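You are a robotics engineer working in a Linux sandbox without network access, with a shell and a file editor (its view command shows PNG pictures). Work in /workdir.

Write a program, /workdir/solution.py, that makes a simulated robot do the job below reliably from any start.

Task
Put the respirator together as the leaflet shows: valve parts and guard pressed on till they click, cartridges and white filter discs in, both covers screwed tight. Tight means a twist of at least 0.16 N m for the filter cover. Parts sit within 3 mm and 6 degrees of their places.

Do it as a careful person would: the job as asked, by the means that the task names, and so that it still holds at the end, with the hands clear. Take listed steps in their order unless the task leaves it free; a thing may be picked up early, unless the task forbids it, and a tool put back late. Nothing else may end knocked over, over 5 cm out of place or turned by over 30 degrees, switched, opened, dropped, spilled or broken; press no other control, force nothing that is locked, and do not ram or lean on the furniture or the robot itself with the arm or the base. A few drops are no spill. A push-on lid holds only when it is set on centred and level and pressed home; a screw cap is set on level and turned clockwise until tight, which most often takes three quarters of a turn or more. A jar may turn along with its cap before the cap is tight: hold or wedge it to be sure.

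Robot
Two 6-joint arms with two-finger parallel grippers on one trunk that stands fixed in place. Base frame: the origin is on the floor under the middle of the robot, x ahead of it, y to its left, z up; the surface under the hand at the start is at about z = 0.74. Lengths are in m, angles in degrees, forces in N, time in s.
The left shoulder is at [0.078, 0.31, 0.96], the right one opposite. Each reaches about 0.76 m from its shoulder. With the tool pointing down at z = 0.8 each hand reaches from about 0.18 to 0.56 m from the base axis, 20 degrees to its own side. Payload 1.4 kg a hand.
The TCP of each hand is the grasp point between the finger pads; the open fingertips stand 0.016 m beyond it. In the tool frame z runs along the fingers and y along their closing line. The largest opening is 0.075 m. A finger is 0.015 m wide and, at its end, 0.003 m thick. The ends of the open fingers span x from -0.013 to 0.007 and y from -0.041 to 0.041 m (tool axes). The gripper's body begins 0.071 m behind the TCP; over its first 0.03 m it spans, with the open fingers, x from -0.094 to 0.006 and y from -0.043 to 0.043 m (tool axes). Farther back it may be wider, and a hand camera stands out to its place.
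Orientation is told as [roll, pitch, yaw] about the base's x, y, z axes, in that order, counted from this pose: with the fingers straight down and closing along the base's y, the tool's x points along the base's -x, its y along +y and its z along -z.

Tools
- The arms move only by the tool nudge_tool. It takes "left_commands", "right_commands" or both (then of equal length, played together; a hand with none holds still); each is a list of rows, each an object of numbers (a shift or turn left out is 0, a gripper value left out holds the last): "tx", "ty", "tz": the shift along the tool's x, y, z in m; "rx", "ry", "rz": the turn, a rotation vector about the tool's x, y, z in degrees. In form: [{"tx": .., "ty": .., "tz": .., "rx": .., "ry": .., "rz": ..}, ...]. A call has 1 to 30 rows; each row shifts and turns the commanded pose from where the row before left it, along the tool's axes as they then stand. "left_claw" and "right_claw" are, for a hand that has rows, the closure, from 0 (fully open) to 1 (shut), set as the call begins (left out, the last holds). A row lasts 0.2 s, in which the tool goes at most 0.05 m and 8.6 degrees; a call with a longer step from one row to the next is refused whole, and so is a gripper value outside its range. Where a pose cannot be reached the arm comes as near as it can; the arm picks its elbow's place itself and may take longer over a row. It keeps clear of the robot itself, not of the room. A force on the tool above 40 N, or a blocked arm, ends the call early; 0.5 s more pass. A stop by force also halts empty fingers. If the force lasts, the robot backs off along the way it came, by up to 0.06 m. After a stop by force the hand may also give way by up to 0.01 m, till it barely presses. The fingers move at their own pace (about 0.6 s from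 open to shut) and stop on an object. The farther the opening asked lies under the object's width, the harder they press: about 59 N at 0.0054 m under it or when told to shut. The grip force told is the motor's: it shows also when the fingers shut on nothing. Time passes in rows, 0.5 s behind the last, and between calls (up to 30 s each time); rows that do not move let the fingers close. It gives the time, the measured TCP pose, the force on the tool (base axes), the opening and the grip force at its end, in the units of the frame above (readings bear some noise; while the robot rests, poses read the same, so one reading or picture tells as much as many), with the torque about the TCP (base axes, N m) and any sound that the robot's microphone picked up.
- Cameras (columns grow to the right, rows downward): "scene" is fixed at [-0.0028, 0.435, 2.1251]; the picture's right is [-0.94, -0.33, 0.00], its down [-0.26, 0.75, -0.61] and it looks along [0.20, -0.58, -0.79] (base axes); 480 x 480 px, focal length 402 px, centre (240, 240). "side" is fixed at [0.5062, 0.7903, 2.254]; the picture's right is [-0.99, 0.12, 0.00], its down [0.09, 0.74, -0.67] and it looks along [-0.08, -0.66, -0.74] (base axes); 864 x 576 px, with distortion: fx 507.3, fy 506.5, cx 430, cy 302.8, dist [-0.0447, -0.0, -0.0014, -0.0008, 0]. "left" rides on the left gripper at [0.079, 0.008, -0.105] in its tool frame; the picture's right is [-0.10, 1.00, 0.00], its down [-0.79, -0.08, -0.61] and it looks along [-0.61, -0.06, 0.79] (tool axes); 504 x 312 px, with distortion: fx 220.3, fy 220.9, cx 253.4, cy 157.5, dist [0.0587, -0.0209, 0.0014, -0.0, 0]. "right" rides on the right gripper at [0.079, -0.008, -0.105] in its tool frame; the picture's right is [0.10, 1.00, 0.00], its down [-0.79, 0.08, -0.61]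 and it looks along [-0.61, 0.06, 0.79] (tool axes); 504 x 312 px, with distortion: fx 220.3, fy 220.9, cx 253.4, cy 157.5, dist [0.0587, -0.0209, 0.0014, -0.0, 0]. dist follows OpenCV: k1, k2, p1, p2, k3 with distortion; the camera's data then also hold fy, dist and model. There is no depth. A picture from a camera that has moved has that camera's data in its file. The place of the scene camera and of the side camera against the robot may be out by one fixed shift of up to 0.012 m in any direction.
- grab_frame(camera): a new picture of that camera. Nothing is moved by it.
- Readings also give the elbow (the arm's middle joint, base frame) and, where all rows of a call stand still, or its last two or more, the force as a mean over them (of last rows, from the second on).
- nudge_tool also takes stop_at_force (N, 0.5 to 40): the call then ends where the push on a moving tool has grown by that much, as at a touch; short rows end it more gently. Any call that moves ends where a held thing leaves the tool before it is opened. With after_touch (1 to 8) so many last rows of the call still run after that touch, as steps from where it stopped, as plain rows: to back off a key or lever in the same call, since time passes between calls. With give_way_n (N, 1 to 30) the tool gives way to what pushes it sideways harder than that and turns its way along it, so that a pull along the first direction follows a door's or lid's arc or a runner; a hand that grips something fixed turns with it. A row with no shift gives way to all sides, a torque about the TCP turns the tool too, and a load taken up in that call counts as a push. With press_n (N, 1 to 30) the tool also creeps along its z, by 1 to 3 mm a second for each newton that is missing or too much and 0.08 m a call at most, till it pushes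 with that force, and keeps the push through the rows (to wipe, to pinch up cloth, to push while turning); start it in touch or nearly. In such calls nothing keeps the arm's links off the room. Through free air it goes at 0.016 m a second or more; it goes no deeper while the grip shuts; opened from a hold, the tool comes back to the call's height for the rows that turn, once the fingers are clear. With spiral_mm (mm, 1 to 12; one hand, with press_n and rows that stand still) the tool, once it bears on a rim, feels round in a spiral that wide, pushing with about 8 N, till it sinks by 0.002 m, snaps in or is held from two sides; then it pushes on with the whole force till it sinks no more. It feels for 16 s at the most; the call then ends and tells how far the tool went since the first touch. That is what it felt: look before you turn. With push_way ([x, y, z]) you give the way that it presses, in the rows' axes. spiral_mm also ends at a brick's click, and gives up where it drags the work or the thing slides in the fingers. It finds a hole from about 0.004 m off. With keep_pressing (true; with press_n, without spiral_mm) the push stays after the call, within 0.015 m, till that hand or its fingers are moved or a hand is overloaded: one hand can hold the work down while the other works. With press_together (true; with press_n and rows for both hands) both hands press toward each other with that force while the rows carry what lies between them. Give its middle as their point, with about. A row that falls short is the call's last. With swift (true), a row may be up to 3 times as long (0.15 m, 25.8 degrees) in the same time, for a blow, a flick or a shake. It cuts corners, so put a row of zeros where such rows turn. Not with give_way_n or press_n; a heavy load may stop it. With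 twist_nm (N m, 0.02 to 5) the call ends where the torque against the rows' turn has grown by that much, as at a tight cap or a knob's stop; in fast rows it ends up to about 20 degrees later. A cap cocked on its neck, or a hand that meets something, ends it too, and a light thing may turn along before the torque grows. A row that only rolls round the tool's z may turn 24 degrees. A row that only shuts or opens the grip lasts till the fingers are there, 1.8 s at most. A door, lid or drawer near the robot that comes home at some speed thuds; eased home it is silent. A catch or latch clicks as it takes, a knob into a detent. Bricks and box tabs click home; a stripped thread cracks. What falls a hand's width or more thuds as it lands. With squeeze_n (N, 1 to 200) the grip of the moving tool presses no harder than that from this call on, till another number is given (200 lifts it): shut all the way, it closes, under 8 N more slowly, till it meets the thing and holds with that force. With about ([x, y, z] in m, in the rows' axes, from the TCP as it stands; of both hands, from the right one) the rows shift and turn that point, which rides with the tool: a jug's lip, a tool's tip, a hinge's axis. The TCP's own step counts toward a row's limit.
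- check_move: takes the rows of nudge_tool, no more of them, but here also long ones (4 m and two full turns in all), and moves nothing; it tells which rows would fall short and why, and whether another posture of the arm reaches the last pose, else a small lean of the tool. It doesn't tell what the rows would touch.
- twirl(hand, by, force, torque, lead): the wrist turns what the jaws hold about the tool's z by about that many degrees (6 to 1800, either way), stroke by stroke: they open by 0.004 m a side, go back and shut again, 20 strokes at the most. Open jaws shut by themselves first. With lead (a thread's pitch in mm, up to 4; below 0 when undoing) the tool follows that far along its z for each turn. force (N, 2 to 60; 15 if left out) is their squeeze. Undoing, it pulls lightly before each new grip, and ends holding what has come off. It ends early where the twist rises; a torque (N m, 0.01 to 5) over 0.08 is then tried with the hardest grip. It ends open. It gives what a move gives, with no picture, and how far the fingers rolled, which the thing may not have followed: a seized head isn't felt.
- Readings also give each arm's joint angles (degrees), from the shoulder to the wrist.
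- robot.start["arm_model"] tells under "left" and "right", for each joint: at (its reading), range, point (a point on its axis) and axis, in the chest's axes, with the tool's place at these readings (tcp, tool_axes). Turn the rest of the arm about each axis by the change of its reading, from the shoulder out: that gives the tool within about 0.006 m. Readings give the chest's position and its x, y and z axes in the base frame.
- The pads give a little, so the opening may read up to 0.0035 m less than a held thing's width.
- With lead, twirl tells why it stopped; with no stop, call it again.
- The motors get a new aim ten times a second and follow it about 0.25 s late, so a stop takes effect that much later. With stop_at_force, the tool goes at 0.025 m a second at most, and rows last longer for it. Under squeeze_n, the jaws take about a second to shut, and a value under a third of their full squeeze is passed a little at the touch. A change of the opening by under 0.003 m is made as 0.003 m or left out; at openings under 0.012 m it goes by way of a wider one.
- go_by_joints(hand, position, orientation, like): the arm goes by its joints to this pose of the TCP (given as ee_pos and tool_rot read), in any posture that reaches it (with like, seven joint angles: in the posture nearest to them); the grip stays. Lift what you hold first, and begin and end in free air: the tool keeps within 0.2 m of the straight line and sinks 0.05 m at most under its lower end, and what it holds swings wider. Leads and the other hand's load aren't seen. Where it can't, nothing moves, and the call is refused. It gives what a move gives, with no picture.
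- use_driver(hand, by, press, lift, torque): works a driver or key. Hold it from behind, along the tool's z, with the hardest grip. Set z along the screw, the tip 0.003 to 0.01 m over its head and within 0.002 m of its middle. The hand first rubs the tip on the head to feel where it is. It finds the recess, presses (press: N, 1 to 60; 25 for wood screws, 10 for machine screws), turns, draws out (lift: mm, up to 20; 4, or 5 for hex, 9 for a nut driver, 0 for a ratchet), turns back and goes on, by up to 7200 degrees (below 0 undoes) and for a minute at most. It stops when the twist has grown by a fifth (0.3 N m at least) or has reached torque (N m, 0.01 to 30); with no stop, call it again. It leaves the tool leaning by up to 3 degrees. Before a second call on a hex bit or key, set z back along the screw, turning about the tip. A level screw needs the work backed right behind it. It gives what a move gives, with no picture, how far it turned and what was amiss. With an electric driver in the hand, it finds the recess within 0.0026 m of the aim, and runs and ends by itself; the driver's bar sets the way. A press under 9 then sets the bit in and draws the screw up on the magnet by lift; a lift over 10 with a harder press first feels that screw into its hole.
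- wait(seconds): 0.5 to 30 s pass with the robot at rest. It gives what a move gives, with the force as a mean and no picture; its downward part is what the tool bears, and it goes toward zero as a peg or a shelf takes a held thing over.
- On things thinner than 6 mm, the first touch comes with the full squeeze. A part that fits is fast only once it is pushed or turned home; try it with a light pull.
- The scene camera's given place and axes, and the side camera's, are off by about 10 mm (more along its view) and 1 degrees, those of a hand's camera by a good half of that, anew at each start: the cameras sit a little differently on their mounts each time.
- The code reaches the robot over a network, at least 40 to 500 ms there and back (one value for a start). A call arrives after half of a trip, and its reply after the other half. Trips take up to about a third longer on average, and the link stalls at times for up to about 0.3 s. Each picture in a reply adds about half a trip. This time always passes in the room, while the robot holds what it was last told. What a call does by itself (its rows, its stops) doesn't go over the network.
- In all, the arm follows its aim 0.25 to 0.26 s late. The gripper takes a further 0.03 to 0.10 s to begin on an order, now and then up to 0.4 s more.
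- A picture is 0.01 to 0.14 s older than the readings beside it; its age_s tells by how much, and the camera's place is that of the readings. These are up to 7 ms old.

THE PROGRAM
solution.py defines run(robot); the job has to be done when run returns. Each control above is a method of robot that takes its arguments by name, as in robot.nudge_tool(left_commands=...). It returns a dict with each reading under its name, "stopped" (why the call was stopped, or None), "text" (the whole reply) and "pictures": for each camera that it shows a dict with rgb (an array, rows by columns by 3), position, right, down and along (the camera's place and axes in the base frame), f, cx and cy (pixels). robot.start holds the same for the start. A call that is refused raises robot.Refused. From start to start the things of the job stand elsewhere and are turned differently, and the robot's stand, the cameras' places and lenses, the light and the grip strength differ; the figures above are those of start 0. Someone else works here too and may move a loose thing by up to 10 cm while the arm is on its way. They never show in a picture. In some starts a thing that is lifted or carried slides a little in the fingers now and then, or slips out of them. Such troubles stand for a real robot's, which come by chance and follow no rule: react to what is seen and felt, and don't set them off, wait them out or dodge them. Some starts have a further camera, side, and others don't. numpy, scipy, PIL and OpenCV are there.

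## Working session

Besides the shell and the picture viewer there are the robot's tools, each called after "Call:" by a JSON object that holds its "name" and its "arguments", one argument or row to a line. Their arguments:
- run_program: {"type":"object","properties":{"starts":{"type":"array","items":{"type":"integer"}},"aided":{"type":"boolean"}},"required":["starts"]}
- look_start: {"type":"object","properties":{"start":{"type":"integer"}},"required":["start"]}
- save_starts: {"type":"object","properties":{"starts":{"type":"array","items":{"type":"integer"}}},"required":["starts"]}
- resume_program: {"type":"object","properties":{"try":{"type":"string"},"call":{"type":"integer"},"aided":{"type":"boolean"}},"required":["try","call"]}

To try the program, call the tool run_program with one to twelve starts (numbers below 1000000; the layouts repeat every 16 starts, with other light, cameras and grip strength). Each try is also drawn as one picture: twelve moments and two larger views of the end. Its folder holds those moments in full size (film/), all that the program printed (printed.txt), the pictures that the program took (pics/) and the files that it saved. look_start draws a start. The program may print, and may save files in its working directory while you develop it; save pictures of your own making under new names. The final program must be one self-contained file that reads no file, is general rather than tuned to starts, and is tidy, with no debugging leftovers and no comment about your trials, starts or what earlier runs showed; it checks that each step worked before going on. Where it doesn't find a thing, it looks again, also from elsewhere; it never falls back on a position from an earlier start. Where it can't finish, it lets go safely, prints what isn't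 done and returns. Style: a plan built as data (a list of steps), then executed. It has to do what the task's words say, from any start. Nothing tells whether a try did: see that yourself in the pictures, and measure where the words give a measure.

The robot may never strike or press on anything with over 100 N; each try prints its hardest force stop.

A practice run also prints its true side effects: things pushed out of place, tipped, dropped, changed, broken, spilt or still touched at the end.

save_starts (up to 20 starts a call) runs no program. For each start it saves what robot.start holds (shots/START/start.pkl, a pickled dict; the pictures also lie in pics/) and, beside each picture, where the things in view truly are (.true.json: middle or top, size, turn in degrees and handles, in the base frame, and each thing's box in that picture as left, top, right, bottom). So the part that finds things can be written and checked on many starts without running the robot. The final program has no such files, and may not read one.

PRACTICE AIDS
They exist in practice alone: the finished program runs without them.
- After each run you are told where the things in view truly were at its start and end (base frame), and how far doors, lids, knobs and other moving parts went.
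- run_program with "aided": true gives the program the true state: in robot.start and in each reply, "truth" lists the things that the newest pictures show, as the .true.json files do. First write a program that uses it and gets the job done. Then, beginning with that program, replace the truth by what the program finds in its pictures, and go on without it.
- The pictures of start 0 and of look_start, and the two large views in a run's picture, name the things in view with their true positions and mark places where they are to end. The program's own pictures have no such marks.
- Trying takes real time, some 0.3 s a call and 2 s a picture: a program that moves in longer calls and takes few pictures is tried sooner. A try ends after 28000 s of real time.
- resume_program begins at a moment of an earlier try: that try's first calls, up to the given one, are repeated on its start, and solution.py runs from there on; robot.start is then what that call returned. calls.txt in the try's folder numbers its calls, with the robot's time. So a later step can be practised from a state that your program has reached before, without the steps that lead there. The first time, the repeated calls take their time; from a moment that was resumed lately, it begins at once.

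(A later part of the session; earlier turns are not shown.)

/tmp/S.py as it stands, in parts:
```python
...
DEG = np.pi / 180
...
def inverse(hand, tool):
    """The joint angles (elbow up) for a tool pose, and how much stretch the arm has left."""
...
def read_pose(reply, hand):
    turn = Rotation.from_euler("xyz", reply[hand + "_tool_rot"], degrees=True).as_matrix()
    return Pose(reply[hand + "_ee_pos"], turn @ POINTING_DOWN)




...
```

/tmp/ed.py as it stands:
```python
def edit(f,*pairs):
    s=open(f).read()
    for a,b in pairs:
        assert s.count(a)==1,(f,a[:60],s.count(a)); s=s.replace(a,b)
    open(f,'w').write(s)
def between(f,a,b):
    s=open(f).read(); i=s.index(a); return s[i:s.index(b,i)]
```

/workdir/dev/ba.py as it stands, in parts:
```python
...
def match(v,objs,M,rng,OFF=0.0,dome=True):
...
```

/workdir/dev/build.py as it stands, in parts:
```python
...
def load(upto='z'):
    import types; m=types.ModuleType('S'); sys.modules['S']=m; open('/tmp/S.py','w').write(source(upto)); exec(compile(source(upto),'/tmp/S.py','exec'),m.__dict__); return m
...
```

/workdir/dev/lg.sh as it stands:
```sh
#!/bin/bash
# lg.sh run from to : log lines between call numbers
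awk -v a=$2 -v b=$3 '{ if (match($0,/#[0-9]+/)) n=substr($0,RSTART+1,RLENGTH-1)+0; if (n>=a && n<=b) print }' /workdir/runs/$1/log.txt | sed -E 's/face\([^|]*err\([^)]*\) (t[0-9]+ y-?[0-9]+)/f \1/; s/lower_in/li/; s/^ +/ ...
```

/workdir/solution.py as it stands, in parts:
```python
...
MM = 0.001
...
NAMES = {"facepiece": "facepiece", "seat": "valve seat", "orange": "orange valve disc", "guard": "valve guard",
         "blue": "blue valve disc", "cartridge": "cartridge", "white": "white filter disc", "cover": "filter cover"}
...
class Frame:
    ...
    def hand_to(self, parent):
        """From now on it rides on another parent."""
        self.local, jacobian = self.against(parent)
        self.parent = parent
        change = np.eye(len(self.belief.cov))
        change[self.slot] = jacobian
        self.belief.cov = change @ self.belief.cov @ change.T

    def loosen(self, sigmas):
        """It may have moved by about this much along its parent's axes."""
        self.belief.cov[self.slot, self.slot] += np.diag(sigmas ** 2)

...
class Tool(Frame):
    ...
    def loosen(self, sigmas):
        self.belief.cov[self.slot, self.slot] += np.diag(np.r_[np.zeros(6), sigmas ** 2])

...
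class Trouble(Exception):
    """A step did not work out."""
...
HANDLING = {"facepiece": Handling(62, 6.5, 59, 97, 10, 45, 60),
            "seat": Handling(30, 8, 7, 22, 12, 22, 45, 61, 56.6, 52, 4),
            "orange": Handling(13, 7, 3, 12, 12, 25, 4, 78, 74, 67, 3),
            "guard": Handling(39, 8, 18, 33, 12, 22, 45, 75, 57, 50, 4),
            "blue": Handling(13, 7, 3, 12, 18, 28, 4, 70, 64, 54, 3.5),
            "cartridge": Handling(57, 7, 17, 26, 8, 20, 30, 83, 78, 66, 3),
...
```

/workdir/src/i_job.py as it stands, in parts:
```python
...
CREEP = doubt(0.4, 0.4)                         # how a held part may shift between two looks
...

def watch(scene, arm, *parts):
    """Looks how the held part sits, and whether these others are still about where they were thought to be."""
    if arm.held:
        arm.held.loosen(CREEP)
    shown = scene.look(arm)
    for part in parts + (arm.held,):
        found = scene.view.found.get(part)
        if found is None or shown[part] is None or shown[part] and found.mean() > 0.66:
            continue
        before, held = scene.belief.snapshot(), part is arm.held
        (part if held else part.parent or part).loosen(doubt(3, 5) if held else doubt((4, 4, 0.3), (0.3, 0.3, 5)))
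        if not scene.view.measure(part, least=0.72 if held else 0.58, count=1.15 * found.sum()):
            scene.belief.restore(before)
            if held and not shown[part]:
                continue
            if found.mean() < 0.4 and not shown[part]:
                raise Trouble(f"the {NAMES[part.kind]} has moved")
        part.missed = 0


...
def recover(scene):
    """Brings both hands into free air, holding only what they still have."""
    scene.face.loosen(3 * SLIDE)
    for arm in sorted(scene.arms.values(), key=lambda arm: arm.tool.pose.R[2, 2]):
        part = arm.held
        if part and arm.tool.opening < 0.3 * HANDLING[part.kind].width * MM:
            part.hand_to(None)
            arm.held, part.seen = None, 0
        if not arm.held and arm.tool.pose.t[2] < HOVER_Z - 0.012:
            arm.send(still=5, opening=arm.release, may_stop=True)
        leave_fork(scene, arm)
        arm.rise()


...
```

View /workdir/runs/043_start27/film.png

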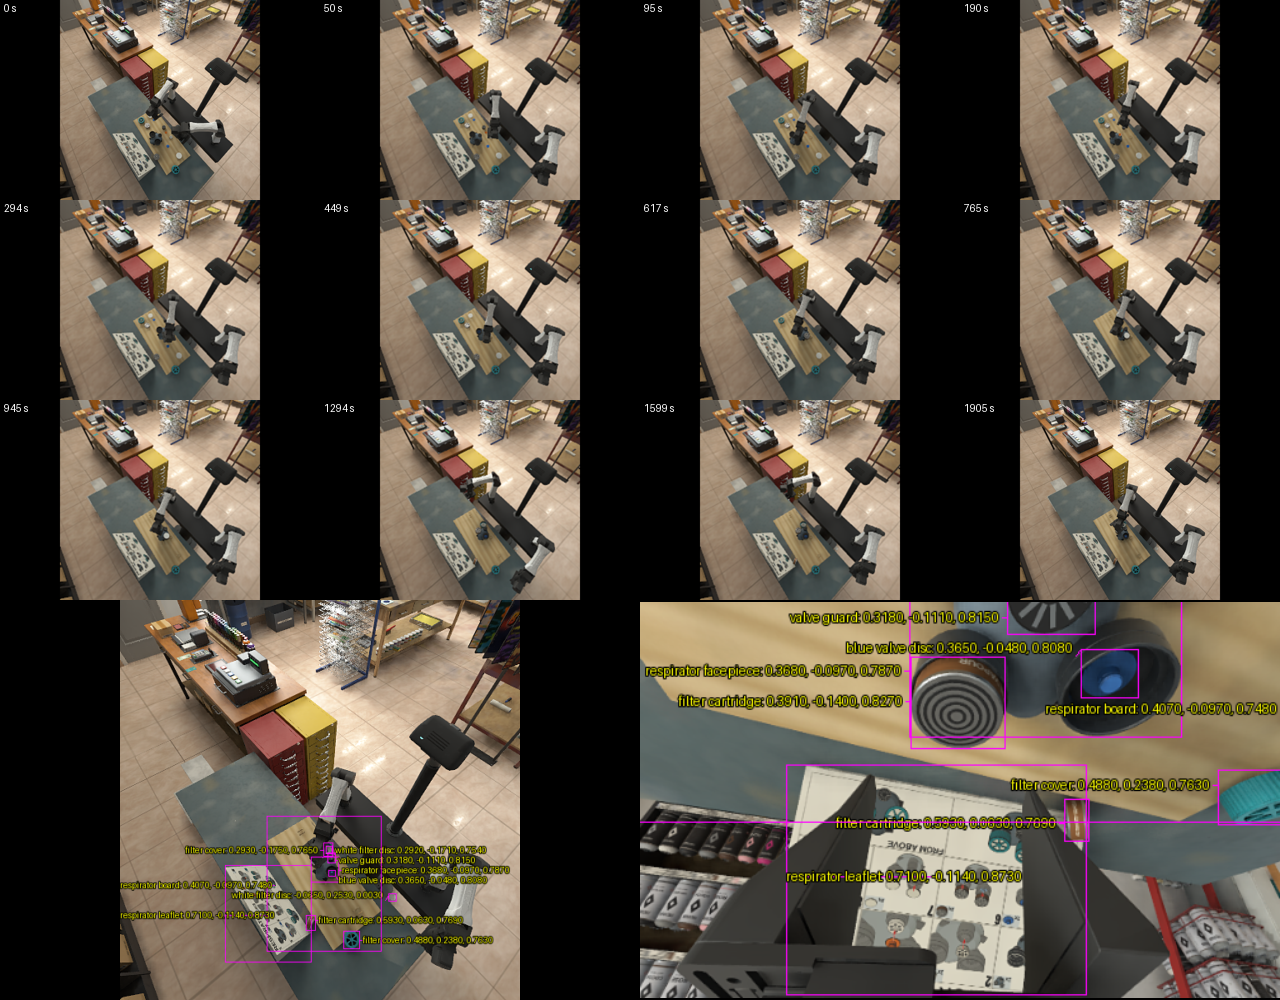

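```bash
cd /workdir && awk '/VARIANT \(-1, 0\)/{c++} c==1' runs/043_start27/log.txt | sed -E 's/face\([^|]*err\([^)]*\) (t[0-9]+ y-?[0-9]+)/f \1/; s/^ +/ /' | cut -c1-190 | head -22; echo ......; dev/lg.sh 043_start27 290 322 190
```

```text
VARIANT (-1, 0)
 trim (-0.8 1.1 -5.1) -> (0.1 -0.1 1.2) 1
#121 take_aim:1509 r f t0 y-72 s75 | cove on(-1.2 -0.3 82.9) t0.9 true(-0.6 -0.5 81.5) t1 y14 s78 F(-6 -2 0) w68.9
 line_up (0.3 -0.2 -2.4) -> (-0.5 -0.2 -2.6) 6
#128 take_aim:1509 r f t0 y-72 s78 | cove on(-1.3 0.6 83.0) t1.0 true(-0.3 0.5 81.5) t2 y14 s77 F(-2 -0 -0) w68.9
 sink (-0.8 -1.2 -2.5) -> (-1.5 -1.4 0.1) 2
#131 lower_in:2135 r f t0 y-72 s75 | cove on(-1.5 1.3 80.7) t1.0 true(-1.3 0.8 79.5) t2 y14 s74 F(-4 -3 -1) w68.9
 SNAP before (368 -90 787) -72.0 0 c0(-1.3 0.8 79.5)t2 w0(0.6 0.2)y17 w1(1.4 1.7)y310
 #133 relax F(-2.2 -1.3 -0.5) Tz 0.02 moved(-0.1 -0.1 0.2) yaw 0
 SNAP dropped (368 -90 787) -72.0 0 c0(-1.9 2.1 76.5)t4 w0(0.6 0.2)y17 w1(1.4 1.7)y310
#136 lower_in:2137 r f t0 y-72 s75 | cove on(-1.6 0.8 77.7) t4.0 true(-1.9 2.1 76.5) t4 y14 s75 F(-2 -1 -1) w74.9
 trim (1.9 1.0 -2.9) -> (-0.9 -0.2 1.0) 2
#141 lower_in:2140 r f t0 y-72 s71 | cove on(-1.0 0.5 77.6) t4.1 true(-0.3 -5.8 89.5) t7 y21 s30!,30!,26! F(-1 -1 0) w67.9
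 SNAP regripped (368 -90 787) -72.0 0 c0(-0.3 -5.8 89.5)t7 w0(2.3 -7.7)y23 w1(0.2 1.0)y310
 trim (-0.6 -0.9 3.4) -> (-0.3 -0.1 -0.8) 1
 trim (-0.2 -0.2 4.2) -> (-1.5 -0.2 -1.0) 1
#146 lower_in:2142 r f t0 y-72 s70 | cove on(-0.4 0.2 88.0) t1.6 true(2.0 -8.7 99.5) t12 y21 s35!,35!,34! F(3 2 -0) w67.9
VARIANT (0, 1)
 trim (0.7 -0.5 -4.0) -> (-0.6 -0.3 0.1) 1
#148 take_aim:1509 r f t0 y-72 s74 | cove on(-0.5 1.5 84.1) t1.4 true(2.3 -7.7 95.5) t12 y21 s29!,29!,35! F(0 1 1) w67.9
 line_up (-0.6 -0.4 -3.6) -> (-1.0 -0.3 -3.6) 1
#150 take_aim:1509 r f t0 y-72 s71 | cove on(-0.4 1.8 84.1) t1.5 true(2.6 -6.8 95.5) t12 y21 s33!,33!,32! F(1 0 0) w67.9
......
#291 li:2142 r f t0 y-72 s76 | cove on(-1.2 1.5 90.0) t1.5 true(-1.0 1.8 88.5) t2 y2 s74 F(5 2 -0) w68.4
VARIANT (0, 0)
 trim (-1.7 -0.9 -5.9) -> (0.2 -0.4 1.1) 2
#294 take_aim:1509 r f t0 y-72 s74 | cove on(-0.4 -0.3 82.9) t1.2 true(-0.3 0.5 81.5) t1 y2 s79 F(-2 -1 1) w68.4
 line_up (0.2 -0.4 -2.4) -> (-0.8 -0.1 -2.5) 5
#300 take_aim:1509 r f t0 y-72 s73 | cove on(-0.0 0.9 82.9) t1.5 true(-0.0 1.4 81.5) t2 y2 s77 F(-1 0 0) w68.4
 sink (-0.9 0.2 -2.4) -> (-1.1 0.2 -0.7) 1
#302 li:2135 r f t0 y-72 s72 | cove on(-0.1 1.3 81.2) t1.5 true(-0.0 1.4 79.5) t1 y2 s78 F(-5 -2 0) w68.4
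 SNAP before (369 -91 787) -72.0 0 c0(-0.0 1.4 79.5)t1 w0(0.3 -0.8)y23 w1(1.1 0.7)y310
 #304 relax F(-2.1 -0.4 -0.8) Tz -0.03 moved(-0.1 -0.0 -0.0) yaw 0
 SNAP dropped (369 -92 787) -73.0 0 c0(2.1 -3.7 76.5)t4 w0(1.5 -2.4)y22 w1(0.3 1.2)y311
#307 li:2137 r f t0 y-73 s64,71! | cove on(1.6 -3.0 78.1) t2.8 true(2.1 -3.7 76.5) t4 y358 s87 F(-3 -1 -1) w74.9
 trim (-7.6 -2.6 -2.9) -> (-0.4 0.3 1.6) 3
#313 li:2140 r f t0 y-73 s74 | cove on(1.6 -2.6 78.3) t2.9 true(2.4 -2.7 76.5) t4 y358 s80 F(3 1 0) w68.6
 SNAP regripped (369 -92 787) -73.0 0 c0(2.4 -2.7 76.5)t4 w0(1.5 -2.4)y22 w1(0.3 1.2)y311
 #315 go_by_joints {'heard': 'thud, thud'}
 trim (2.8 1.2 2.7) -> (1.5 -0.5 -2.0) 2
 trim (1.6 -0.5 3.0) -> (0.5 -0.5 1.3) 1
#319 li:2142 r f t0 y-74 s56!,47!,63 | cove on(0.5 1.9 85.3) t1.6 true(1.9 0.4 84.5) t4 y0 s66!,66!,28! F(-4 -2 -1) w67.9
VARIANT (1, 0)
 trim (-2.0 -0.2 -1.3) -> (-2.0 -0.2 -1.3) 0
#320 take_aim:1509 r f t0 y-74 s65,59! | cove on(0.5 1.9 85.3) t1.7 true(1.9 0.4 84.5) t4 y0 s75!,75!,42! F(-4 -2 -1) w67.9
 sink (-1.9 0.9 -4.8) -> (-0.8 1.1 -0.9) 1
#322 li:2135 r f t0 y-74 s66 | cove on(0.9 1.1 81.4) t1.2 true(1.6 -0.6 80.5) t4 y0 s75!,75!,40! F(-1 -0 1) w67.9
 SNAP before (368 -94 787) -74.0 0 c0(1.6 -0.6 80.5)t4 w0(1.2 1.6)y11 w1(-404.9 -330.9)y202
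```

```bash
cd /workdir && export OMP_NUM_THREADS=1; cat > dev/t51.py <<'EOF'
"""statistics of the sink moves: joint changes by the readings"""
import sys,re,pickle; sys.path.insert(0,'/workdir/dev'); import build; S=build.load('z'); from S import *
np.set_printoptions(precision=2,suppress=True,linewidth=200)
rows=[]
for d in sys.argv[1:]:
    T=open(f'/workdir/runs/{d}/log.txt').read().split('\n'); L=[x for x in pickle.load(open(f'/workdir/runs/{d}/log.pkl','rb')) if 'refused' not in x[2]]
    n=0; kind=''; ctx=''; hand=None
    for i,l in enumerate(T):
        m=re.match(r'#(\d+) (\w+):\d+ (\w) ',l)
        if m: n=int(m[1]); hand={'l':'left','r':'right'}[m[3]]; who=m[2]; kk=l.split('|')[-1].split()[0] if '|' in l else ''
        m=re.match(r'>> #\d+ (take|lower_in|stroke)',l)
        if m: ctx=m[1]
        m=re.match(r'\s+sink \((.*)\) -> \((.*)\) (\d+)',l)
        if m and who=='take_aim' and re.match(r'#\d+ take_aim',T[i-1]):
            a,b,k=np.array(m[1].split(),float),np.array(m[2].split(),float),int(m[3])
            q=[inverse(hand,read_pose(L[j][2],hand))[0] for j in (n,n+k)]
            rows.append((ctx,kk,a,b,(q[1]-q[0])/DEG,d,n))
for key in dict.fromkeys(r[:2] for r in rows):
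    x=[r for r in rows if r[:2]==key]; print(key,len(x),'before',np.mean([r[2] for r in x],0),'after',np.mean([r[3] for r in x],0),'sd',np.std([r[3] for r in x],0)); print('      dq',np.mean([r[4] for r in x],0),'sd',np.std([r[4] for r in x],0))
for r in rows:
    if r[:2]==('lower_in','cove'): print(r[5][-2:],r[6],r[2],r[3],r[4])
EOF
python3 dev/t51.py 039_start{17,20,26,27,28,29,30,31}
```

```text
Traceback (most recent call last):
  File "/workdir/dev/t51.py", line 16, in <module>
    q=[inverse(hand,read_pose(L[j][2],hand))[0] for j in (n,n+k)]
                    ~~~~~~~~~^^^^^^^^^^^^^^
  File "/tmp/S.py", line 143, in read_pose
    turn = Rotation.from_euler("xyz", reply[hand + "_tool_rot"], degrees=True).as_matrix()
                                      ~~~~~^^^^^^^^^^^^^^^^^^^^
KeyError: 'right_tool_rot'
```

```bash
cd /workdir && export OMP_NUM_THREADS=1; sed -i "s/q=\[inverse(hand,read_pose(L\[j\]\[2\],hand))\[0\] for j in (n,n+k)\]/q=[inverse(hand,read_pose(next(x[2] for x in L[j::-1] if 'left_ee_pos' in x[2]),hand))[0] for j in (n,n+k)]/" dev/t51.py; python3 dev/t51.py 039_start{17,20,26,27,28,29,30,31}
```

```text
('take', '') 97 before [-2.91  0.1  -8.02] after [0.76 0.06 0.04] sd [1.09 0.32 1.09]
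      dq [ 0.01  1.22  0.08 -0.1  -0.   -0.01] sd [0.07 0.69 0.22 0.19 0.07 0.06]
('lower_in', 'seat') 8 before [-1.75  0.09 -7.85] after [ 0.8   0.08 -0.91] sd [0.45 0.23 1.13]
      dq [ 0.04  0.95 -0.04  0.07  0.02  0.01] sd [0.09 0.26 0.24 0.21 0.05 0.05]
('lower_in', 'oran') 6 before [-1.47  0.   -7.38] after [0.45 0.02 0.02] sd [0.33 0.07 0.41]
      dq [ 0.    1.04 -0.07 -0.04 -0.01  0.01] sd [0.08 0.18 0.1  0.09 0.05 0.06]
('lower_in', 'guar') 5 before [-1.78  0.   -8.38] after [-0.1 -0.1 -0.8] sd [0.59 0.36 1.61]
      dq [ 0.03  0.97  0.1  -0.31  0.01  0.  ] sd [0.06 0.2  0.08 0.07 0.06 0.03]
('lower_in', 'blue') 30 before [-1.62 -0.03 -8.03] after [ 0.71 -0.01 -0.46] sd [0.78 0.78 0.74]
      dq [ 0.01  1.05  0.05 -0.14 -0.04 -0.01] sd [0.07 0.29 0.11 0.16 0.09 0.04]
('lower_in', 'cart') 15 before [-1.25  0.04 -7.02] after [0.87 0.07 0.2 ] sd [0.67 0.23 0.76]
      dq [ 0.02  0.98  0.08 -0.12  0.    0.  ] sd [0.07 0.26 0.14 0.12 0.08 0.04]
('lower_in', 'whit') 16 before [-1.16 -0.08 -5.67] after [-0.07 -0.02 -1.05] sd [0.29 0.23 0.75]
      dq [ 0.03  0.65 -0.   -0.05 -0.04 -0.  ] sd [0.1  0.16 0.09 0.1  0.09 0.05]
('lower_in', 'cove') 22 before [-1.48  0.03 -7.9 ] after [ 0.3   0.16 -1.57] sd [0.85 0.4  1.15]
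      dq [ 0.01  0.96 -0.08  0.   -0.   -0.01] sd [0.06 0.27 0.25 0.23 0.11 0.05]
('take', 'cove') 11 before [-2.16 -0.06 -6.35] after [ 0.26 -0.05 -0.65] sd [0.93 0.25 0.82]
      dq [ 0.01  0.73  0.09 -0.06  0.02  0.03] sd [0.07 0.43 0.22 0.23 0.05 0.04]
('stroke', 'cove') 80 before [-1.35 -0.13 -7.21] after [ 0.32 -0.04 -0.1 ] sd [0.94 0.29 1.12]
      dq [ 0.    1.01  0.03 -0.05 -0.   -0.01] sd [0.06 0.31 0.14 0.17 0.07 0.05]
17 721 [-1.5  0.3 -7.2] [-0.6  0.4 -2.3] [ 0.05  0.65  0.05 -0.19 -0.02 -0.05]
17 874 [-1.3  0.1 -7.6] [ 1.1  0.  -1.1] [ 0.05  1.08 -0.31  0.33 -0.17  0.06]
20 1124 [-1.2  0.3 -7.5] [-0.8  0.3 -3. ] [ 0.06  0.62  0.04 -0.25  0.05 -0.04]
20 1142 [-0.8  0.3 -6.3] [ 0.8 -0.1 -0.7] [-0.    0.73  0.12 -0.18 -0.28  0.01]
20 1221 [-1.3  0.2 -6.2] [-0.5  0.2 -2.2] [ 0.07  0.51  0.07 -0.17  0.03  0.07]
20 1241 [-1.9 -0.  -9.2] [ 1.4  0.  -1. ] [ 0.09  1.04  0.2  -0.03  0.04 -0.02]
26 799 [-2.  -0.3 -8.5] [ 0.8 -0.1 -1.2] [-0.15  0.94  0.21 -0.14  0.06  0.06]
26 879 [-0.9 -0.1 -7.1] [ 1.   0.2 -0.7] [ 0.03  0.93 -0.21  0.18  0.03  0.02]
27 683 [-2.2  0.2 -7.9] [ 0.1  0.2 -2. ] [ 0.01  0.99 -0.06  0.08 -0.02 -0.09]
27 720 [-0.4  0.  -7.7] [ 1.2  0.1 -2.4] [ 0.02  0.79  0.08 -0.17  0.09  0.02]
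27 734 [-3.3  0.1 -8.3] [-1.6  0.1 -2.3] [ 0.04  1.01 -0.1  -0.01 -0.02 -0.06]
27 802 [-2.3  1.2 -8.5] [-1.8  1.8 -5.6] [ 0.13  1.02 -0.9   0.77  0.18 -0.07]
27 817 [ 0.4 -1.4 -5.9] [ 0.4 -0.3 -1.7] [-0.01  0.94 -0.46  0.12  0.19 -0.11]
27 886 [-2.   0.  -9.3] [ 0.6  0.2 -0.7] [-0.08  1.09  0.06 -0.05 -0.03  0.02]
28 755 [-1.7 -0.1 -9.9] [ 0.6  0.4 -0.1] [ 0.02  1.38 -0.27  0.09 -0.18  0.02]
28 877 [-1.3  0.1 -8.3] [ 0.8  0.1 -1.1] [ 0.    1.17 -0.31  0.24  0.07 -0.  ]
29 760 [-1.8  0.  -9. ] [ 0.6 -0.2 -0.7] [ 0.05  1.47 -0.09 -0.08  0.08  0.04]
29 852 [-0.9  0.1 -6.7] [ 0.9  0.1 -1.9] [-0.03  0.49  0.28 -0.17 -0.1  -0.03]
30 757 [-2.2  0.  -8.4] [ 1.   0.1 -1.3] [-0.05  1.19 -0.03  0.14 -0.05 -0.06]
30 829 [-1.2  0.1 -8.1] [ 0.4  0.1 -1.4] [-0.01  0.89  0.08 -0.17  0.04 -0.01]
31 847 [-2.2 -0.3 -9.6] [ 0.4 -0.3 -0.3] [-0.07  1.41 -0.07 -0.04 -0.09  0.03]
31 923 [-0.6 -0.1 -6.5] [-0.1  0.2 -0.9] [ 0.04  0.75 -0.05 -0.21  0.08 -0.06]
```

```bash
cd /workdir && dev/lg.sh 043_start27 340 372 150 | grep -v trim; dev/lg.sh 043_start27 425 436 190; ls runs/043_start27/*.jpg
```

```text
#340 li:2142 r f t0 y-74 s63,63! | cove on(0.3 1.8 88.9) t2.2 true(6.3 -103.9 0.5) t180 y134 s11!,11!,13! F(4 3 -0) w0.0
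VARIANT (-1, 0)
#342 take_aim:1509 r f t0 y-74 s61,61! | cove on(-0.5 -0.4 83.4) t1.1 true(6.3 -103.9 0.5) t180 y134 s7!,7!,5! F(-5 -3 -1) w0.0
 line_up (0.4 0.4 -2.9) -> (-1.1 -0.1 -3.1) 2
#345 take_aim:1509 r f t0 y-74 s60,60! | cove on(-1.2 1.2 83.5) t1.4 true(6.3 -103.9 0.5) t180 y134 s8!,8!,8! F(1 1 -1) w0.0
 sink (-1.4 -0.9 -3.0) -> (-0.9 -0.9 -0.6) 1
#347 li:2135 r f t0 y-74 s62,61! | cove on(-1.1 0.7 81.1) t1.1 true(6.3 -103.9 0.5) t180 y134 s7!,7!,8! F(-0 0 0) w0.0
 SNAP before (368 -97 787) -74.0 0 w0(2.2 -103.8)y66 w1(-407.8 -330.1)y202
 #349 relax F(0.0 -0.3 -0.9) Tz 0.02 moved(-0.2 -0.1 0.2) yaw 0
 SNAP dropped (368 -97 787) -74.0 0 w0(2.2 -103.8)y66 w1(-407.8 -330.1)y202
#352 li:2137 r f t0 y-74 s66 | cove on(-0.0 -0.0 76.0) t0.0 true(6.3 -103.9 0.5) t180 y134 s9!,9!,4! F(-1 -1 -1) w74.6
!! #352 fit: the filter cover has moved
>> #352 recover  t=1038 real=1409
>> #354 fit set one cover on t=1043 real=1411
#356 search r fa244/0 co198/0 co102/7
#358 search r fa245/0 co199/0 co102/8
#360 search r fa245/0 co200/0 co102/9
#363 search l fa245/0 co201/0 co102/9
#366 search r fa246/0 co202/0 co102/10
#368 search r fa247/0 co202/0 co102/11
#371 search l fa247/0 co203/0 co102/11
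#425 search l fa258/0 co220/0 co102/25
#427 search l fa258/0 co221/0 co102/25
#430 search r fa258/0 co221/0 co103/0
>> #431 take right cover lean 8 turn 0 cost 6.1 t=1205 real=1535
#433 take:1541 r cove on(-0.0 -1.0 73.6) t11.4 true(6.3 -103.9 0.5) t180 y134 s11!,11!,15! F(4 2 0) w74.4
!! #433 take: the filter cover has moved
!! #433 fit: the filter cover has moved
>> #433 recover  t=1209 real=1538
>> #433 fit set one cover on t=1209 real=1538
#435 search r fa260/0 co223/0 co103/2
runs/043_start27/v0210.jpg
runs/043_start27/v0352.jpg
runs/043_start27/v0433.jpg
runs/043_start27/v0520.jpg
runs/043_start27/v0599.jpg
runs/043_start27/v0678.jpg
runs/043_start27/v0757.jpg
```

```bash
cd /workdir && cat > /tmp/e4.py <<'EOF'
import sys; sys.path.insert(0,'/workdir/dev')
from ed import *
edit('src/i_job.py',
 ('''def watch(scene, arm, *parts):
    """Looks how the held part sits, and whether these others are still about where they were thought to be."""
    if arm.held:
        arm.held.loosen(CREEP)
''','''def has_lost(arm):
    return arm.held and arm.tool.opening < 0.3 * HANDLING[arm.held.kind].width * MM


def watch(scene, arm, *parts):
    """Looks how the held part sits, and whether these others are still about where they were thought to be."""
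    if has_lost(arm):
        raise Trouble(f"the {NAMES[arm.held.kind]} has slipped out")
    if arm.held:
        arm.held.loosen(CREEP)
'''),
 ('''        part = arm.held
        if part and arm.tool.opening < 0.3 * HANDLING[part.kind].width * MM:
            part.hand_to(None)
            arm.held, part.seen = None, 0
''','''        if has_lost(arm):
            arm.held.hand_to(None)
            arm.held.seen, arm.held = 0, None
'''))
EOF
python3 /tmp/e4.py; grep -hE '\| (blue|oran) ' runs/039_start*/log.txt | grep -oE 'w[0-9.]+$' | sort -n -t w -k2 | uniq -c | head -5; python3 dev/build.py z dev/hooks.py; python3 -c "import ast;ast.parse(open('solution.py').read())"
```

```text
      4 w6.2
      4 w6.3
      2 w6.4
      6 w6.5
      4 w6.8
```

Call:
{"name": "run_program", "arguments": {
  "starts": [40,41,42,43,44,45,46,47,33,36],
  "aided": true
}}

```text
start 40: the program ran to its end; ended at 1269 s after 793 calls; force stops 0; side effects: none; picture: runs/044_start40/film.png
truly, at the start (base frame, m): respirator facepiece middle [0.443, -0.118, 0.787], turned -178.0 degrees; filter cartridge middle [0.52, 0.127, 0.761], turned -48.0 degrees; white filter disc middle [0.37, 0.165, 0.758], turned -90.0 degrees; filter cartridge middle [0.277, -0.37, 0.761], turned 174.0 degrees; white filter disc middle [0.37, -0.365, 0.758], turned -90.0 degrees; valve seat middle [0.325, -0.025, 0.761], turned -90.0 degrees; orange valve disc middle [0.32, -0.1, 0.754], turned -90.0 degrees; valve guard middle [0.325, -0.175, 0.765], turned -90.0 degrees; blue valve disc middle [0.299, -0.243, 0.754], turned 105.0 degrees; filter cover middle [0.534, 0.25, 0.762], turned 47.0 degrees; blue valve disc middle [0.577, -0.078, 0.752], turned 105.0 degrees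; filter cover middle [0.566, -0.422, 0.762], turned 96.0 degrees; respirator board middle [0.42, -0.1, 0.748], turned -90.0 degrees; respirator leaflet middle [0.713, -0.103, 0.873], turned -88.0 degrees
truly, at the end (base frame, m): respirator facepiece middle [0.437, -0.003, 0.787], turned 105.0 degrees; filter cartridge middle [0.415, 0.04, 0.827], turned -65.0 degrees; white filter disc middle [0.415, 0.039, 0.843], turned -114.0 degrees; filter cartridge middle [0.439, -0.053, 0.827], turned -129.0 degrees; white filter disc middle [0.439, -0.052, 0.843], turned -41.0 degrees; valve seat middle [0.487, 0.01, 0.811], turned 176.0 degrees; orange valve disc middle [0.487, 0.01, 0.821], turned 155.0 degrees; valve guard middle [0.487, 0.01, 0.815], turned -172.0 degrees; blue valve disc middle [0.439, -0.052, 0.808], turned 70.0 degrees; filter cover middle [0.415, 0.04, 0.839], turned -27.0 degrees; blue valve disc middle [0.415, 0.04, 0.808], turned 180.0 degrees; filter cover middle [0.566, -0.422, 0.762], turned 96.0 degrees; respirator leaflet middle [0.713, -0.103, 0.873], turned -88.0 degrees; respirator board middle [0.42, -0.1, 0.748], turned -90.0 degrees
set the other cover on: the filter cover has moved
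set the other cover on: the filter cover has moved
set the other cover on: the filter cover has moved
set the other cover on: the filter cover has moved
set the other cover on: the filter cover has moved
set the other cover on: the filter cover has moved
set the other cover on: the filter cover has moved
ABORTED

start 41: the program ran to its end; ended at 657 s after 457 calls; force stops 0; side effects: none; picture: runs/044_start41/film.png
truly, at the start (base frame, m): respirator facepiece middle [0.431, -0.092, 0.787], turned -89.0 degrees; filter cartridge middle [0.504, 0.068, 0.761], turned 151.0 degrees; white filter disc middle [0.328, 0.171, 0.758], turned -89.0 degrees; filter cartridge middle [0.244, -0.281, 0.761], turned 140.0 degrees; white filter disc middle [0.338, -0.359, 0.758], turned -89.0 degrees; valve seat middle [0.299, -0.048, 0.759], turned 4.0 degrees; orange valve disc middle [0.283, -0.095, 0.754], turned -89.0 degrees; valve guard middle [0.289, -0.169, 0.765], turned -89.0 degrees; blue valve disc middle [0.391, 0.027, 0.754], turned 73.0 degrees; filter cover middle [0.316, 0.31, 0.757], turned -143.0 degrees; blue valve disc middle [0.195, -0.2, 0.746], turned 128.0 degrees; filter cover middle [0.293, -0.473, 0.757], turned 118.0 degrees; respirator board middle [0.383, -0.093, 0.748], turned -89.0 degrees; respirator leaflet middle [0.657, -0.117, 0.873], turned -89.0 degrees
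truly, at the end (base frame, m): respirator facepiece middle [0.373, -0.083, 0.787], turned -78.0 degrees; filter cartridge middle [0.504, 0.068, 0.761], turned 151.0 degrees; white filter disc middle [0.328, 0.171, 0.758], turned -89.0 degrees; filter cartridge middle [0.244, -0.281, 0.761], turned 140.0 degrees; white filter disc middle [0.338, -0.358, 0.758], turned -89.0 degrees; valve seat middle [0.322, -0.094, 0.811], turned 1.0 degrees; orange valve disc middle [0.322, -0.094, 0.821], turned -88.0 degrees; valve guard middle [0.322, -0.094, 0.815], turned -95.0 degrees; blue valve disc middle [0.393, -0.128, 0.808], turned -5.0 degrees; filter cover middle [0.316, 0.31, 0.757], turned -143.0 degrees; blue valve disc middle [0.373, -0.034, 0.808], turned 172.0 degrees; filter cover middle [0.293, -0.473, 0.757], turned 118.0 degrees; respirator board middle [0.383, -0.093, 0.748], turned -89.0 degrees; respirator leaflet middle [0.657, -0.117, 0.873], turned -89.0 degrees
press the orange disc onto the seat's pin: the orange valve disc has moved
put one cartridge in: the right arm stopped: right hand out of reach, approached as far as the arm can
put one cartridge in: the right arm stopped: right hand out of reach, approached as far as the arm can
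put one cartridge in: the right arm stopped: right hand out of reach, approached as far as the arm can
put one cartridge in: the right arm stopped: right hand out of reach, approached as far as the arm can
put one cartridge in: the right arm stopped: right hand out of reach, approached as far as the arm can
put one cartridge in: the right arm stopped: right hand out of reach, approached as far as the arm can
ABORTED

start 42: the program ran to its end; ended at 1119 s after 744 calls; force stops 0; side effects: none; picture: runs/044_start42/film.png
truly, at the start (base frame, m): respirator facepiece middle [0.539, -0.024, 0.787], turned 73.0 degrees; filter cartridge middle [0.635, 0.17, 0.761], turned 109.0 degrees; white filter disc middle [0.444, 0.217, 0.758], turned -88.0 degrees; filter cartridge middle [0.39, -0.19, 0.761], turned 178.0 degrees; white filter disc middle [0.464, -0.313, 0.758], turned -88.0 degrees; valve seat middle [0.406, 0.025, 0.761], turned -88.0 degrees; orange valve disc middle [0.404, -0.05, 0.754], turned -88.0 degrees; valve guard middle [0.412, -0.125, 0.765], turned -88.0 degrees; blue valve disc middle [0.357, 0.106, 0.754], turned -141.0 degrees; filter cover middle [0.578, 0.296, 0.763], turned 49.0 degrees; blue valve disc middle [0.663, -0.335, 0.754], turned 144.0 degrees; filter cover middle [0.551, -0.223, 0.765], turned -108.0 degrees; respirator board middle [0.504, -0.046, 0.748], turned -88.0 degrees
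truly, at the end (base frame, m): respirator facepiece middle [0.368, -0.022, 0.791], turned -78.0 degrees; filter cartridge middle [0.635, 0.17, 0.761], turned 109.0 degrees; white filter disc middle [0.444, 0.217, 0.758], turned -88.0 degrees; filter cartridge middle [0.39, -0.19, 0.761], turned 178.0 degrees; white filter disc middle [0.463, -0.313, 0.758], turned -88.0 degrees; valve seat middle [0.314, -0.032, 0.805], turned -131.0 degrees; orange valve disc middle [0.312, -0.032, 0.814], turned -124.0 degrees; valve guard middle [0.313, -0.033, 0.81], turned -122.0 degrees; blue valve disc middle [0.384, -0.067, 0.815], turned -119.0 degrees; filter cover middle [0.577, 0.297, 0.763], turned 49.0 degrees; blue valve disc middle [0.662, -0.334, 0.754], turned 144.0 degrees; filter cover middle [0.551, -0.222, 0.765], turned -108.0 degrees; respirator board middle [0.504, -0.046, 0.748], turned -88.0 degrees; respirator leaflet middle [0.817, -0.024, 0.873], turned -90.0 degrees
find the facepiece and the parts: cannot find the cartridge
press a blue disc onto the pin in one cup: the facepiece has moved
press a blue disc onto the pin in one cup: the facepiece has moved
press a blue disc onto the pin in one cup: the blue valve disc did not click
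press a blue disc onto the pin in the other cup: no way to take the blue valve disc
press a blue disc onto the pin in the other cup: no way to take the blue valve disc
press a blue disc onto the pin in the other cup: no way to take the blue valve disc
ABORTED

start 43: the program ran to its end; ended at 1593 s after 1422 calls; force stops 0; side effects: none; picture: runs/044_start43/film.png
truly, at the start (base frame, m): respirator facepiece middle [0.456, -0.101, 0.787], turned -94.0 degrees; filter cartridge middle [0.557, 0.041, 0.761], turned 20.0 degrees; white filter disc middle [0.377, 0.171, 0.758], turned -94.0 degrees; filter cartridge middle [0.44, -0.279, 0.761], turned -80.0 degrees; white filter disc middle [0.338, -0.357, 0.758], turned -94.0 degrees; valve seat middle [0.318, -0.015, 0.761], turned -94.0 degrees; orange valve disc middle [0.325, -0.09, 0.754], turned -115.0 degrees; valve guard middle [0.309, -0.145, 0.765], turned -174.0 degrees; blue valve disc middle [0.403, 0.033, 0.754], turned 115.0 degrees; filter cover middle [0.488, 0.237, 0.763], turned 120.0 degrees; blue valve disc middle [0.335, -0.293, 0.754], turned -118.0 degrees; filter cover middle [0.457, -0.371, 0.765], turned -94.0 degrees; respirator board middle [0.407, -0.097, 0.748], turned -94.0 degrees; respirator leaflet middle [0.71, -0.114, 0.873], turned -90.0 degrees
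truly, at the end (base frame, m): respirator facepiece middle [0.354, 0.046, 0.787], turned 66.0 degrees; filter cartridge middle [0.325, 0.005, 0.827], turned 140.0 degrees; white filter disc middle [0.324, 0.007, 0.843], turned 51.0 degrees; filter cartridge middle [0.364, 0.093, 0.827], turned 93.0 degrees; white filter disc middle [0.363, 0.094, 0.843], turned 120.0 degrees; valve seat middle [0.401, 0.025, 0.811], turned 49.0 degrees; valve guard middle [0.401, 0.025, 0.815], turned -14.0 degrees; blue valve disc middle [0.325, 0.006, 0.808], turned -149.0 degrees; filter cover middle [0.325, 0.006, 0.834], turned -138.0 degrees; blue valve disc middle [0.364, 0.094, 0.808], turned 48.0 degrees; filter cover middle [0.364, 0.094, 0.834], turned 82.0 degrees; respirator board middle [0.407, -0.097, 0.748], turned -94.0 degrees
screw the other cover tight: the filter cover has moved
screw the other cover tight: the facepiece had to be moved for the hands to get at the cover
The respirator is put together.

start 44: the program ran to its end; ended at 1537 s after 1228 calls; force stops 0; side effects: none; picture: runs/044_start44/film.png
truly, at the start (base frame, m): respirator facepiece middle [0.594, -0.036, 0.787], turned -58.0 degrees; filter cartridge middle [0.506, 0.128, 0.761], turned 102.0 degrees; white filter disc middle [0.47, 0.215, 0.758], turned -90.0 degrees; filter cartridge middle [0.551, -0.198, 0.761], turned 31.0 degrees; white filter disc middle [0.47, -0.315, 0.758], turned -90.0 degrees; valve seat middle [0.419, -0.022, 0.759], turned 3.0 degrees; orange valve disc middle [0.463, -0.057, 0.754], turned 180.0 degrees; valve guard middle [0.408, -0.133, 0.765], turned -137.0 degrees; blue valve disc middle [0.406, 0.154, 0.754],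 turned -155.0 degrees; filter cover middle [0.559, 0.248, 0.765], turned 19.0 degrees; blue valve disc middle [0.463, -0.239, 0.754], turned -26.0 degrees; filter cover middle [0.665, -0.337, 0.765], turned -87.0 degrees; respirator board middle [0.52, -0.05, 0.748], turned -90.0 degrees
truly, at the end (base frame, m): respirator facepiece middle [0.427, -0.327, 0.792], turned -76.0 degrees; filter cartridge middle [0.421, -0.279, 0.832], turned 77.0 degrees; white filter disc middle [0.416, -0.279, 0.847], turned -123.0 degrees; filter cartridge middle [0.445, -0.371, 0.834], turned 42.0 degrees; white filter disc middle [0.475, -0.318, 0.805], turned -41.0 degrees; valve seat middle [0.375, -0.34, 0.811], turned -60.0 degrees; orange valve disc middle [0.374, -0.34, 0.821], turned 142.0 degrees; valve guard middle [0.375, -0.34, 0.815], turned -168.0 degrees; blue valve disc middle [0.423, -0.278, 0.813], turned -172.0 degrees; filter cover middle [0.42, -0.278, 0.844], turned -76.0 degrees; blue valve disc middle [0.447, -0.371, 0.815], turned -9.0 degrees; filter cover middle [0.666, -0.338, 0.765], turned -87.0 degrees; respirator board middle [0.52, -0.051, 0.748], turned -90.0 degrees
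press the orange disc onto the seat's pin: the orange valve disc has moved
set one cover on: the filter cover does not sit in its place
set one cover on: the facepiece has moved
set one cover on: cannot find the facepiece
set one cover on: the filter cover has moved
set one cover on: cannot find the facepiece or the filter cover
set one cover on: cannot find the facepiece or the filter cover
ABORTED

start 45: the program ran to its end; ended at 1624 s after 1220 calls; force stops 0; side effects: none; picture: runs/044_start45/film.png
truly, at the start (base frame, m): respirator facepiece middle [0.518, 0.018, 0.787], turned 106.0 degrees; filter cartridge middle [0.55, 0.179, 0.761], turned -93.0 degrees; white filter disc middle [0.393, 0.28, 0.758], turned -89.0 degrees; filter cartridge middle [0.572, -0.142, 0.761], turned 89.0 degrees; white filter disc middle [0.398, -0.25, 0.758], turned -89.0 degrees; valve seat middle [0.384, 0.089, 0.759], turned -54.0 degrees; orange valve disc middle [0.391, -0.007, 0.754], turned 51.0 degrees; valve guard middle [0.356, -0.083, 0.765], turned 152.0 degrees; blue valve disc middle [0.431, 0.154, 0.754], turned -161.0 degrees; filter cover middle [0.418, 0.409, 0.757], turned -167.0 degrees; blue valve disc middle [0.307, -0.176, 0.754], turned 26.0 degrees; filter cover middle [0.582, -0.256, 0.765], turned 31.0 degrees; respirator board middle [0.445, 0.015, 0.748], turned -89.0 degrees
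truly, at the end (base frame, m): respirator facepiece middle [0.381, -0.068, 0.787], turned 72.0 degrees; filter cartridge middle [0.385, -0.018, 0.827], turned -149.0 degrees; white filter disc middle [0.382, -0.02, 0.843], turned -157.0 degrees; filter cartridge middle [0.356, -0.11, 0.827], turned 80.0 degrees; white filter disc middle [0.356, -0.11, 0.843], turned -91.0 degrees; valve seat middle [0.43, -0.084, 0.811], turned -106.0 degrees; orange valve disc middle [0.43, -0.084, 0.821], turned 28.0 degrees; valve guard middle [0.43, -0.084, 0.815], turned 143.0 degrees; blue valve disc middle [0.386, -0.019, 0.808], turned 147.0 degrees; filter cover middle [0.386, -0.019, 0.834], turned 106.0 degrees; blue valve disc middle [0.356, -0.11, 0.808], turned -14.0 degrees; filter cover middle [0.356, -0.11, 0.834], turned 6.0 degrees
lay a white disc on the other cartridge: the white filter disc does not sit in its place
The respirator is put together.

start 46: the program ran to its end; ended at 1317 s after 1190 calls; force stops 0; side effects: none; picture: runs/044_start46/film.png
truly, at the start (base frame, m): respirator facepiece middle [0.481, -0.027, 0.787], turned -171.0 degrees; filter cartridge middle [0.266, 0.094, 0.758], turned 89.0 degrees; white filter disc middle [0.389, 0.224, 0.758], turned -93.0 degrees; filter cartridge middle [0.507, -0.193, 0.761], turned -98.0 degrees; white filter disc middle [0.362, -0.306, 0.758], turned -93.0 degrees; valve seat middle [0.334, 0.036, 0.761], turned -93.0 degrees; orange valve disc middle [0.326, -0.038, 0.754], turned -93.0 degrees; valve guard middle [0.311, -0.126, 0.765], turned 162.0 degrees; blue valve disc middle [0.377, -0.221, 0.754], turned 71.0 degrees; filter cover middle [0.48, 0.217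, 0.765], turned -58.0 degrees; blue valve disc middle [0.549, -0.282, 0.754], turned 82.0 degrees; filter cover middle [0.301, -0.21, 0.765], turned -111.0 degrees; respirator board middle [0.426, -0.044, 0.748], turned -93.0 degrees; respirator leaflet middle [0.712, -0.12, 0.873], turned -91.0 degrees
truly, at the end (base frame, m): respirator facepiece middle [0.369, -0.061, 0.787], turned 84.0 degrees; filter cartridge middle [0.364, -0.012, 0.827], turned 47.0 degrees; white filter disc middle [0.364, -0.012, 0.843], turned -142.0 degrees; filter cartridge middle [0.354, -0.107, 0.827], turned -92.0 degrees; white filter disc middle [0.353, -0.104, 0.843], turned -72.0 degrees; valve seat middle [0.42, -0.066, 0.811], turned 171.0 degrees; orange valve disc middle [0.42, -0.066, 0.821], turned -155.0 degrees; valve guard middle [0.42, -0.066, 0.815], turned 81.0 degrees; blue valve disc middle [0.364, -0.012, 0.808], turned 86.0 degrees; filter cover middle [0.364, -0.012, 0.834], turned -108.0 degrees; blue valve disc middle [0.354, -0.107, 0.808], turned 93.0 degrees; filter cover middle [0.354, -0.107, 0.834], turned -85.0 degrees
lay a white disc on one cartridge: the right arm stopped: stopped in row 3 (right hand): the held thing left the tool; the commanded pose is now the measured one
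The respirator is put together.

start 47: the program ran to its end; ended at 1393 s after 1219 calls; force stops 0; side effects: none; picture: runs/044_start47/film.png
truly, at the start (base frame, m): respirator facepiece middle [0.575, -0.112, 0.787], turned -95.0 degrees; filter cartridge middle [0.462, 0.075, 0.761], turned -74.0 degrees; white filter disc middle [0.476, 0.171, 0.758], turned -91.0 degrees; filter cartridge middle [0.465, -0.246, 0.761], turned 80.0 degrees; white filter disc middle [0.468, -0.359, 0.758], turned -91.0 degrees; valve seat middle [0.405, -0.093, 0.759], turned 110.0 degrees; orange valve disc middle [0.469, -0.108, 0.754], turned 172.0 degrees; valve guard middle [0.452, -0.172, 0.765], turned 159.0 degrees; blue valve disc middle [0.667, 0.198, 0.754], turned -139.0 degrees; filter cover middle [0.564, 0.255, 0.762], turned -164.0 degrees; blue valve disc middle [0.464, -0.432, 0.751], turned -72.0 degrees; filter cover middle [0.62, -0.352, 0.765], turned -34.0 degrees; respirator board middle [0.522, -0.095, 0.748], turned -91.0 degrees
truly, at the end (base frame, m): respirator facepiece middle [0.435, 0.061, 0.787], turned 93.0 degrees; filter cartridge middle [0.427, 0.013, 0.827], turned 84.0 degrees; white filter disc middle [0.424, 0.107, 0.843], turned -134.0 degrees; filter cartridge middle [0.423, 0.108, 0.827], turned -129.0 degrees; white filter disc middle [0.426, 0.011, 0.843], turned -54.0 degrees; valve seat middle [0.487, 0.063, 0.811], turned -90.0 degrees; orange valve disc middle [0.487, 0.063, 0.821], turned 8.0 degrees; valve guard middle [0.487, 0.063, 0.815], turned -7.0 degrees; blue valve disc middle [0.427, 0.012, 0.808], turned 37.0 degrees; filter cover middle [0.422, 0.108, 0.834], turned 166.0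 degrees; filter cover middle [0.427, 0.012, 0.834], turned -2.0 degrees
The respirator is put together.

start 33: the program ran to its end; ended at 1368 s after 1229 calls; force stops 0; side effects: none; picture: runs/044_start33/film.png
truly, at the start (base frame, m): respirator facepiece middle [0.472, -0.148, 0.787], turned -88.0 degrees; filter cartridge middle [0.262, -0.056, 0.759], turned 175.0 degrees; white filter disc middle [0.364, 0.114, 0.758], turned -88.0 degrees; filter cartridge middle [0.265, -0.252, 0.759], turned 141.0 degrees; white filter disc middle [0.383, -0.416, 0.758], turned -88.0 degrees; valve seat middle [0.337, -0.051, 0.76], turned -16.0 degrees; orange valve disc middle [0.323, -0.153, 0.754], turned -88.0 degrees; valve guard middle [0.346, -0.217, 0.765], turned 89.0 degrees; blue valve disc middle [0.574, -0.023, 0.752], turned 136.0 degrees; filter cover middle [0.5, 0.193, 0.763], turned 21.0 degrees; blue valve disc middle [0.277, -0.356, 0.753], turned -142.0 degrees; filter cover middle [0.592, -0.428, 0.763], turned -96.0 degrees; respirator board middle [0.423, -0.15, 0.748], turned -88.0 degrees; respirator leaflet middle [0.707, -0.15, 0.873], turned -90.0 degrees
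truly, at the end (base frame, m): respirator facepiece middle [0.405, -0.009, 0.787], turned -109.0 degrees; filter cartridge middle [0.431, 0.033, 0.827], turned 176.0 degrees; white filter disc middle [0.431, 0.032, 0.843], turned -105.0 degrees; filter cartridge middle [0.398, -0.058, 0.827], turned 69.0 degrees; white filter disc middle [0.398, -0.057, 0.843], turned -57.0 degrees; valve seat middle [0.356, 0.008, 0.811], turned -56.0 degrees; orange valve disc middle [0.356, 0.008, 0.821], turned -118.0 degrees; valve guard middle [0.356, 0.008, 0.815], turned 74.0 degrees; filter cover middle [0.431, 0.033, 0.834], turned -24.0 degrees; filter cover middle [0.399, -0.058, 0.834], turned -83.0 degrees; respirator board middle [0.423, -0.149, 0.748], turned -88.0 degrees
The respirator is put together.

start 36: the program ran to its end; ended at 1439 s after 1200 calls; force stops 0; side effects: none; picture: runs/044_start36/film.png
truly, at the start (base frame, m): respirator facepiece middle [0.522, 0.011, 0.787], turned -90.0 degrees; filter cartridge middle [0.532, 0.142, 0.761], turned 20.0 degrees; white filter disc middle [0.424, 0.276, 0.758], turned -90.0 degrees; filter cartridge middle [0.303, -0.173, 0.758], turned -52.0 degrees; white filter disc middle [0.423, -0.254, 0.758], turned -90.0 degrees; valve seat middle [0.379, 0.086, 0.761], turned -90.0 degrees; orange valve disc middle [0.374, 0.034, 0.754], turned -114.0 degrees; valve guard middle [0.402, -0.052, 0.765], turned -147.0 degrees; blue valve disc middle [0.43, 0.129, 0.754], turned 93.0 degrees; filter cover middle [0.551, 0.318, 0.765], turned 161.0 degrees; blue valve disc middle [0.33, -0.265, 0.754], turned -170.0 degrees; filter cover middle [0.532, -0.132, 0.765], turned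 65.0 degrees; respirator board middle [0.474, 0.011, 0.748], turned -90.0 degrees
truly, at the end (base frame, m): respirator facepiece middle [0.4, -0.012, 0.787], turned -103.0 degrees; filter cartridge middle [0.399, -0.061, 0.827], turned -22.0 degrees; white filter disc middle [0.42, 0.033, 0.843], turned -139.0 degrees; filter cartridge middle [0.42, 0.032, 0.827], turned -42.0 degrees; white filter disc middle [0.401, -0.06, 0.843], turned -78.0 degrees; valve seat middle [0.349, -0.001, 0.811], turned -104.0 degrees; orange valve disc middle [0.349, -0.001, 0.821], turned -120.0 degrees; valve guard middle [0.349, -0.001, 0.815], turned -150.0 degrees; blue valve disc middle [0.399, -0.061, 0.808], turned 75.0 degrees; filter cover middle [0.42, 0.032, 0.834], turned 107.0 degrees; blue valve disc middle [0.42, 0.032, 0.808], turned -145.0 degrees; filter cover middle [0.399, -0.061, 0.834], turned 65.0 degrees
The respirator is put together.
```

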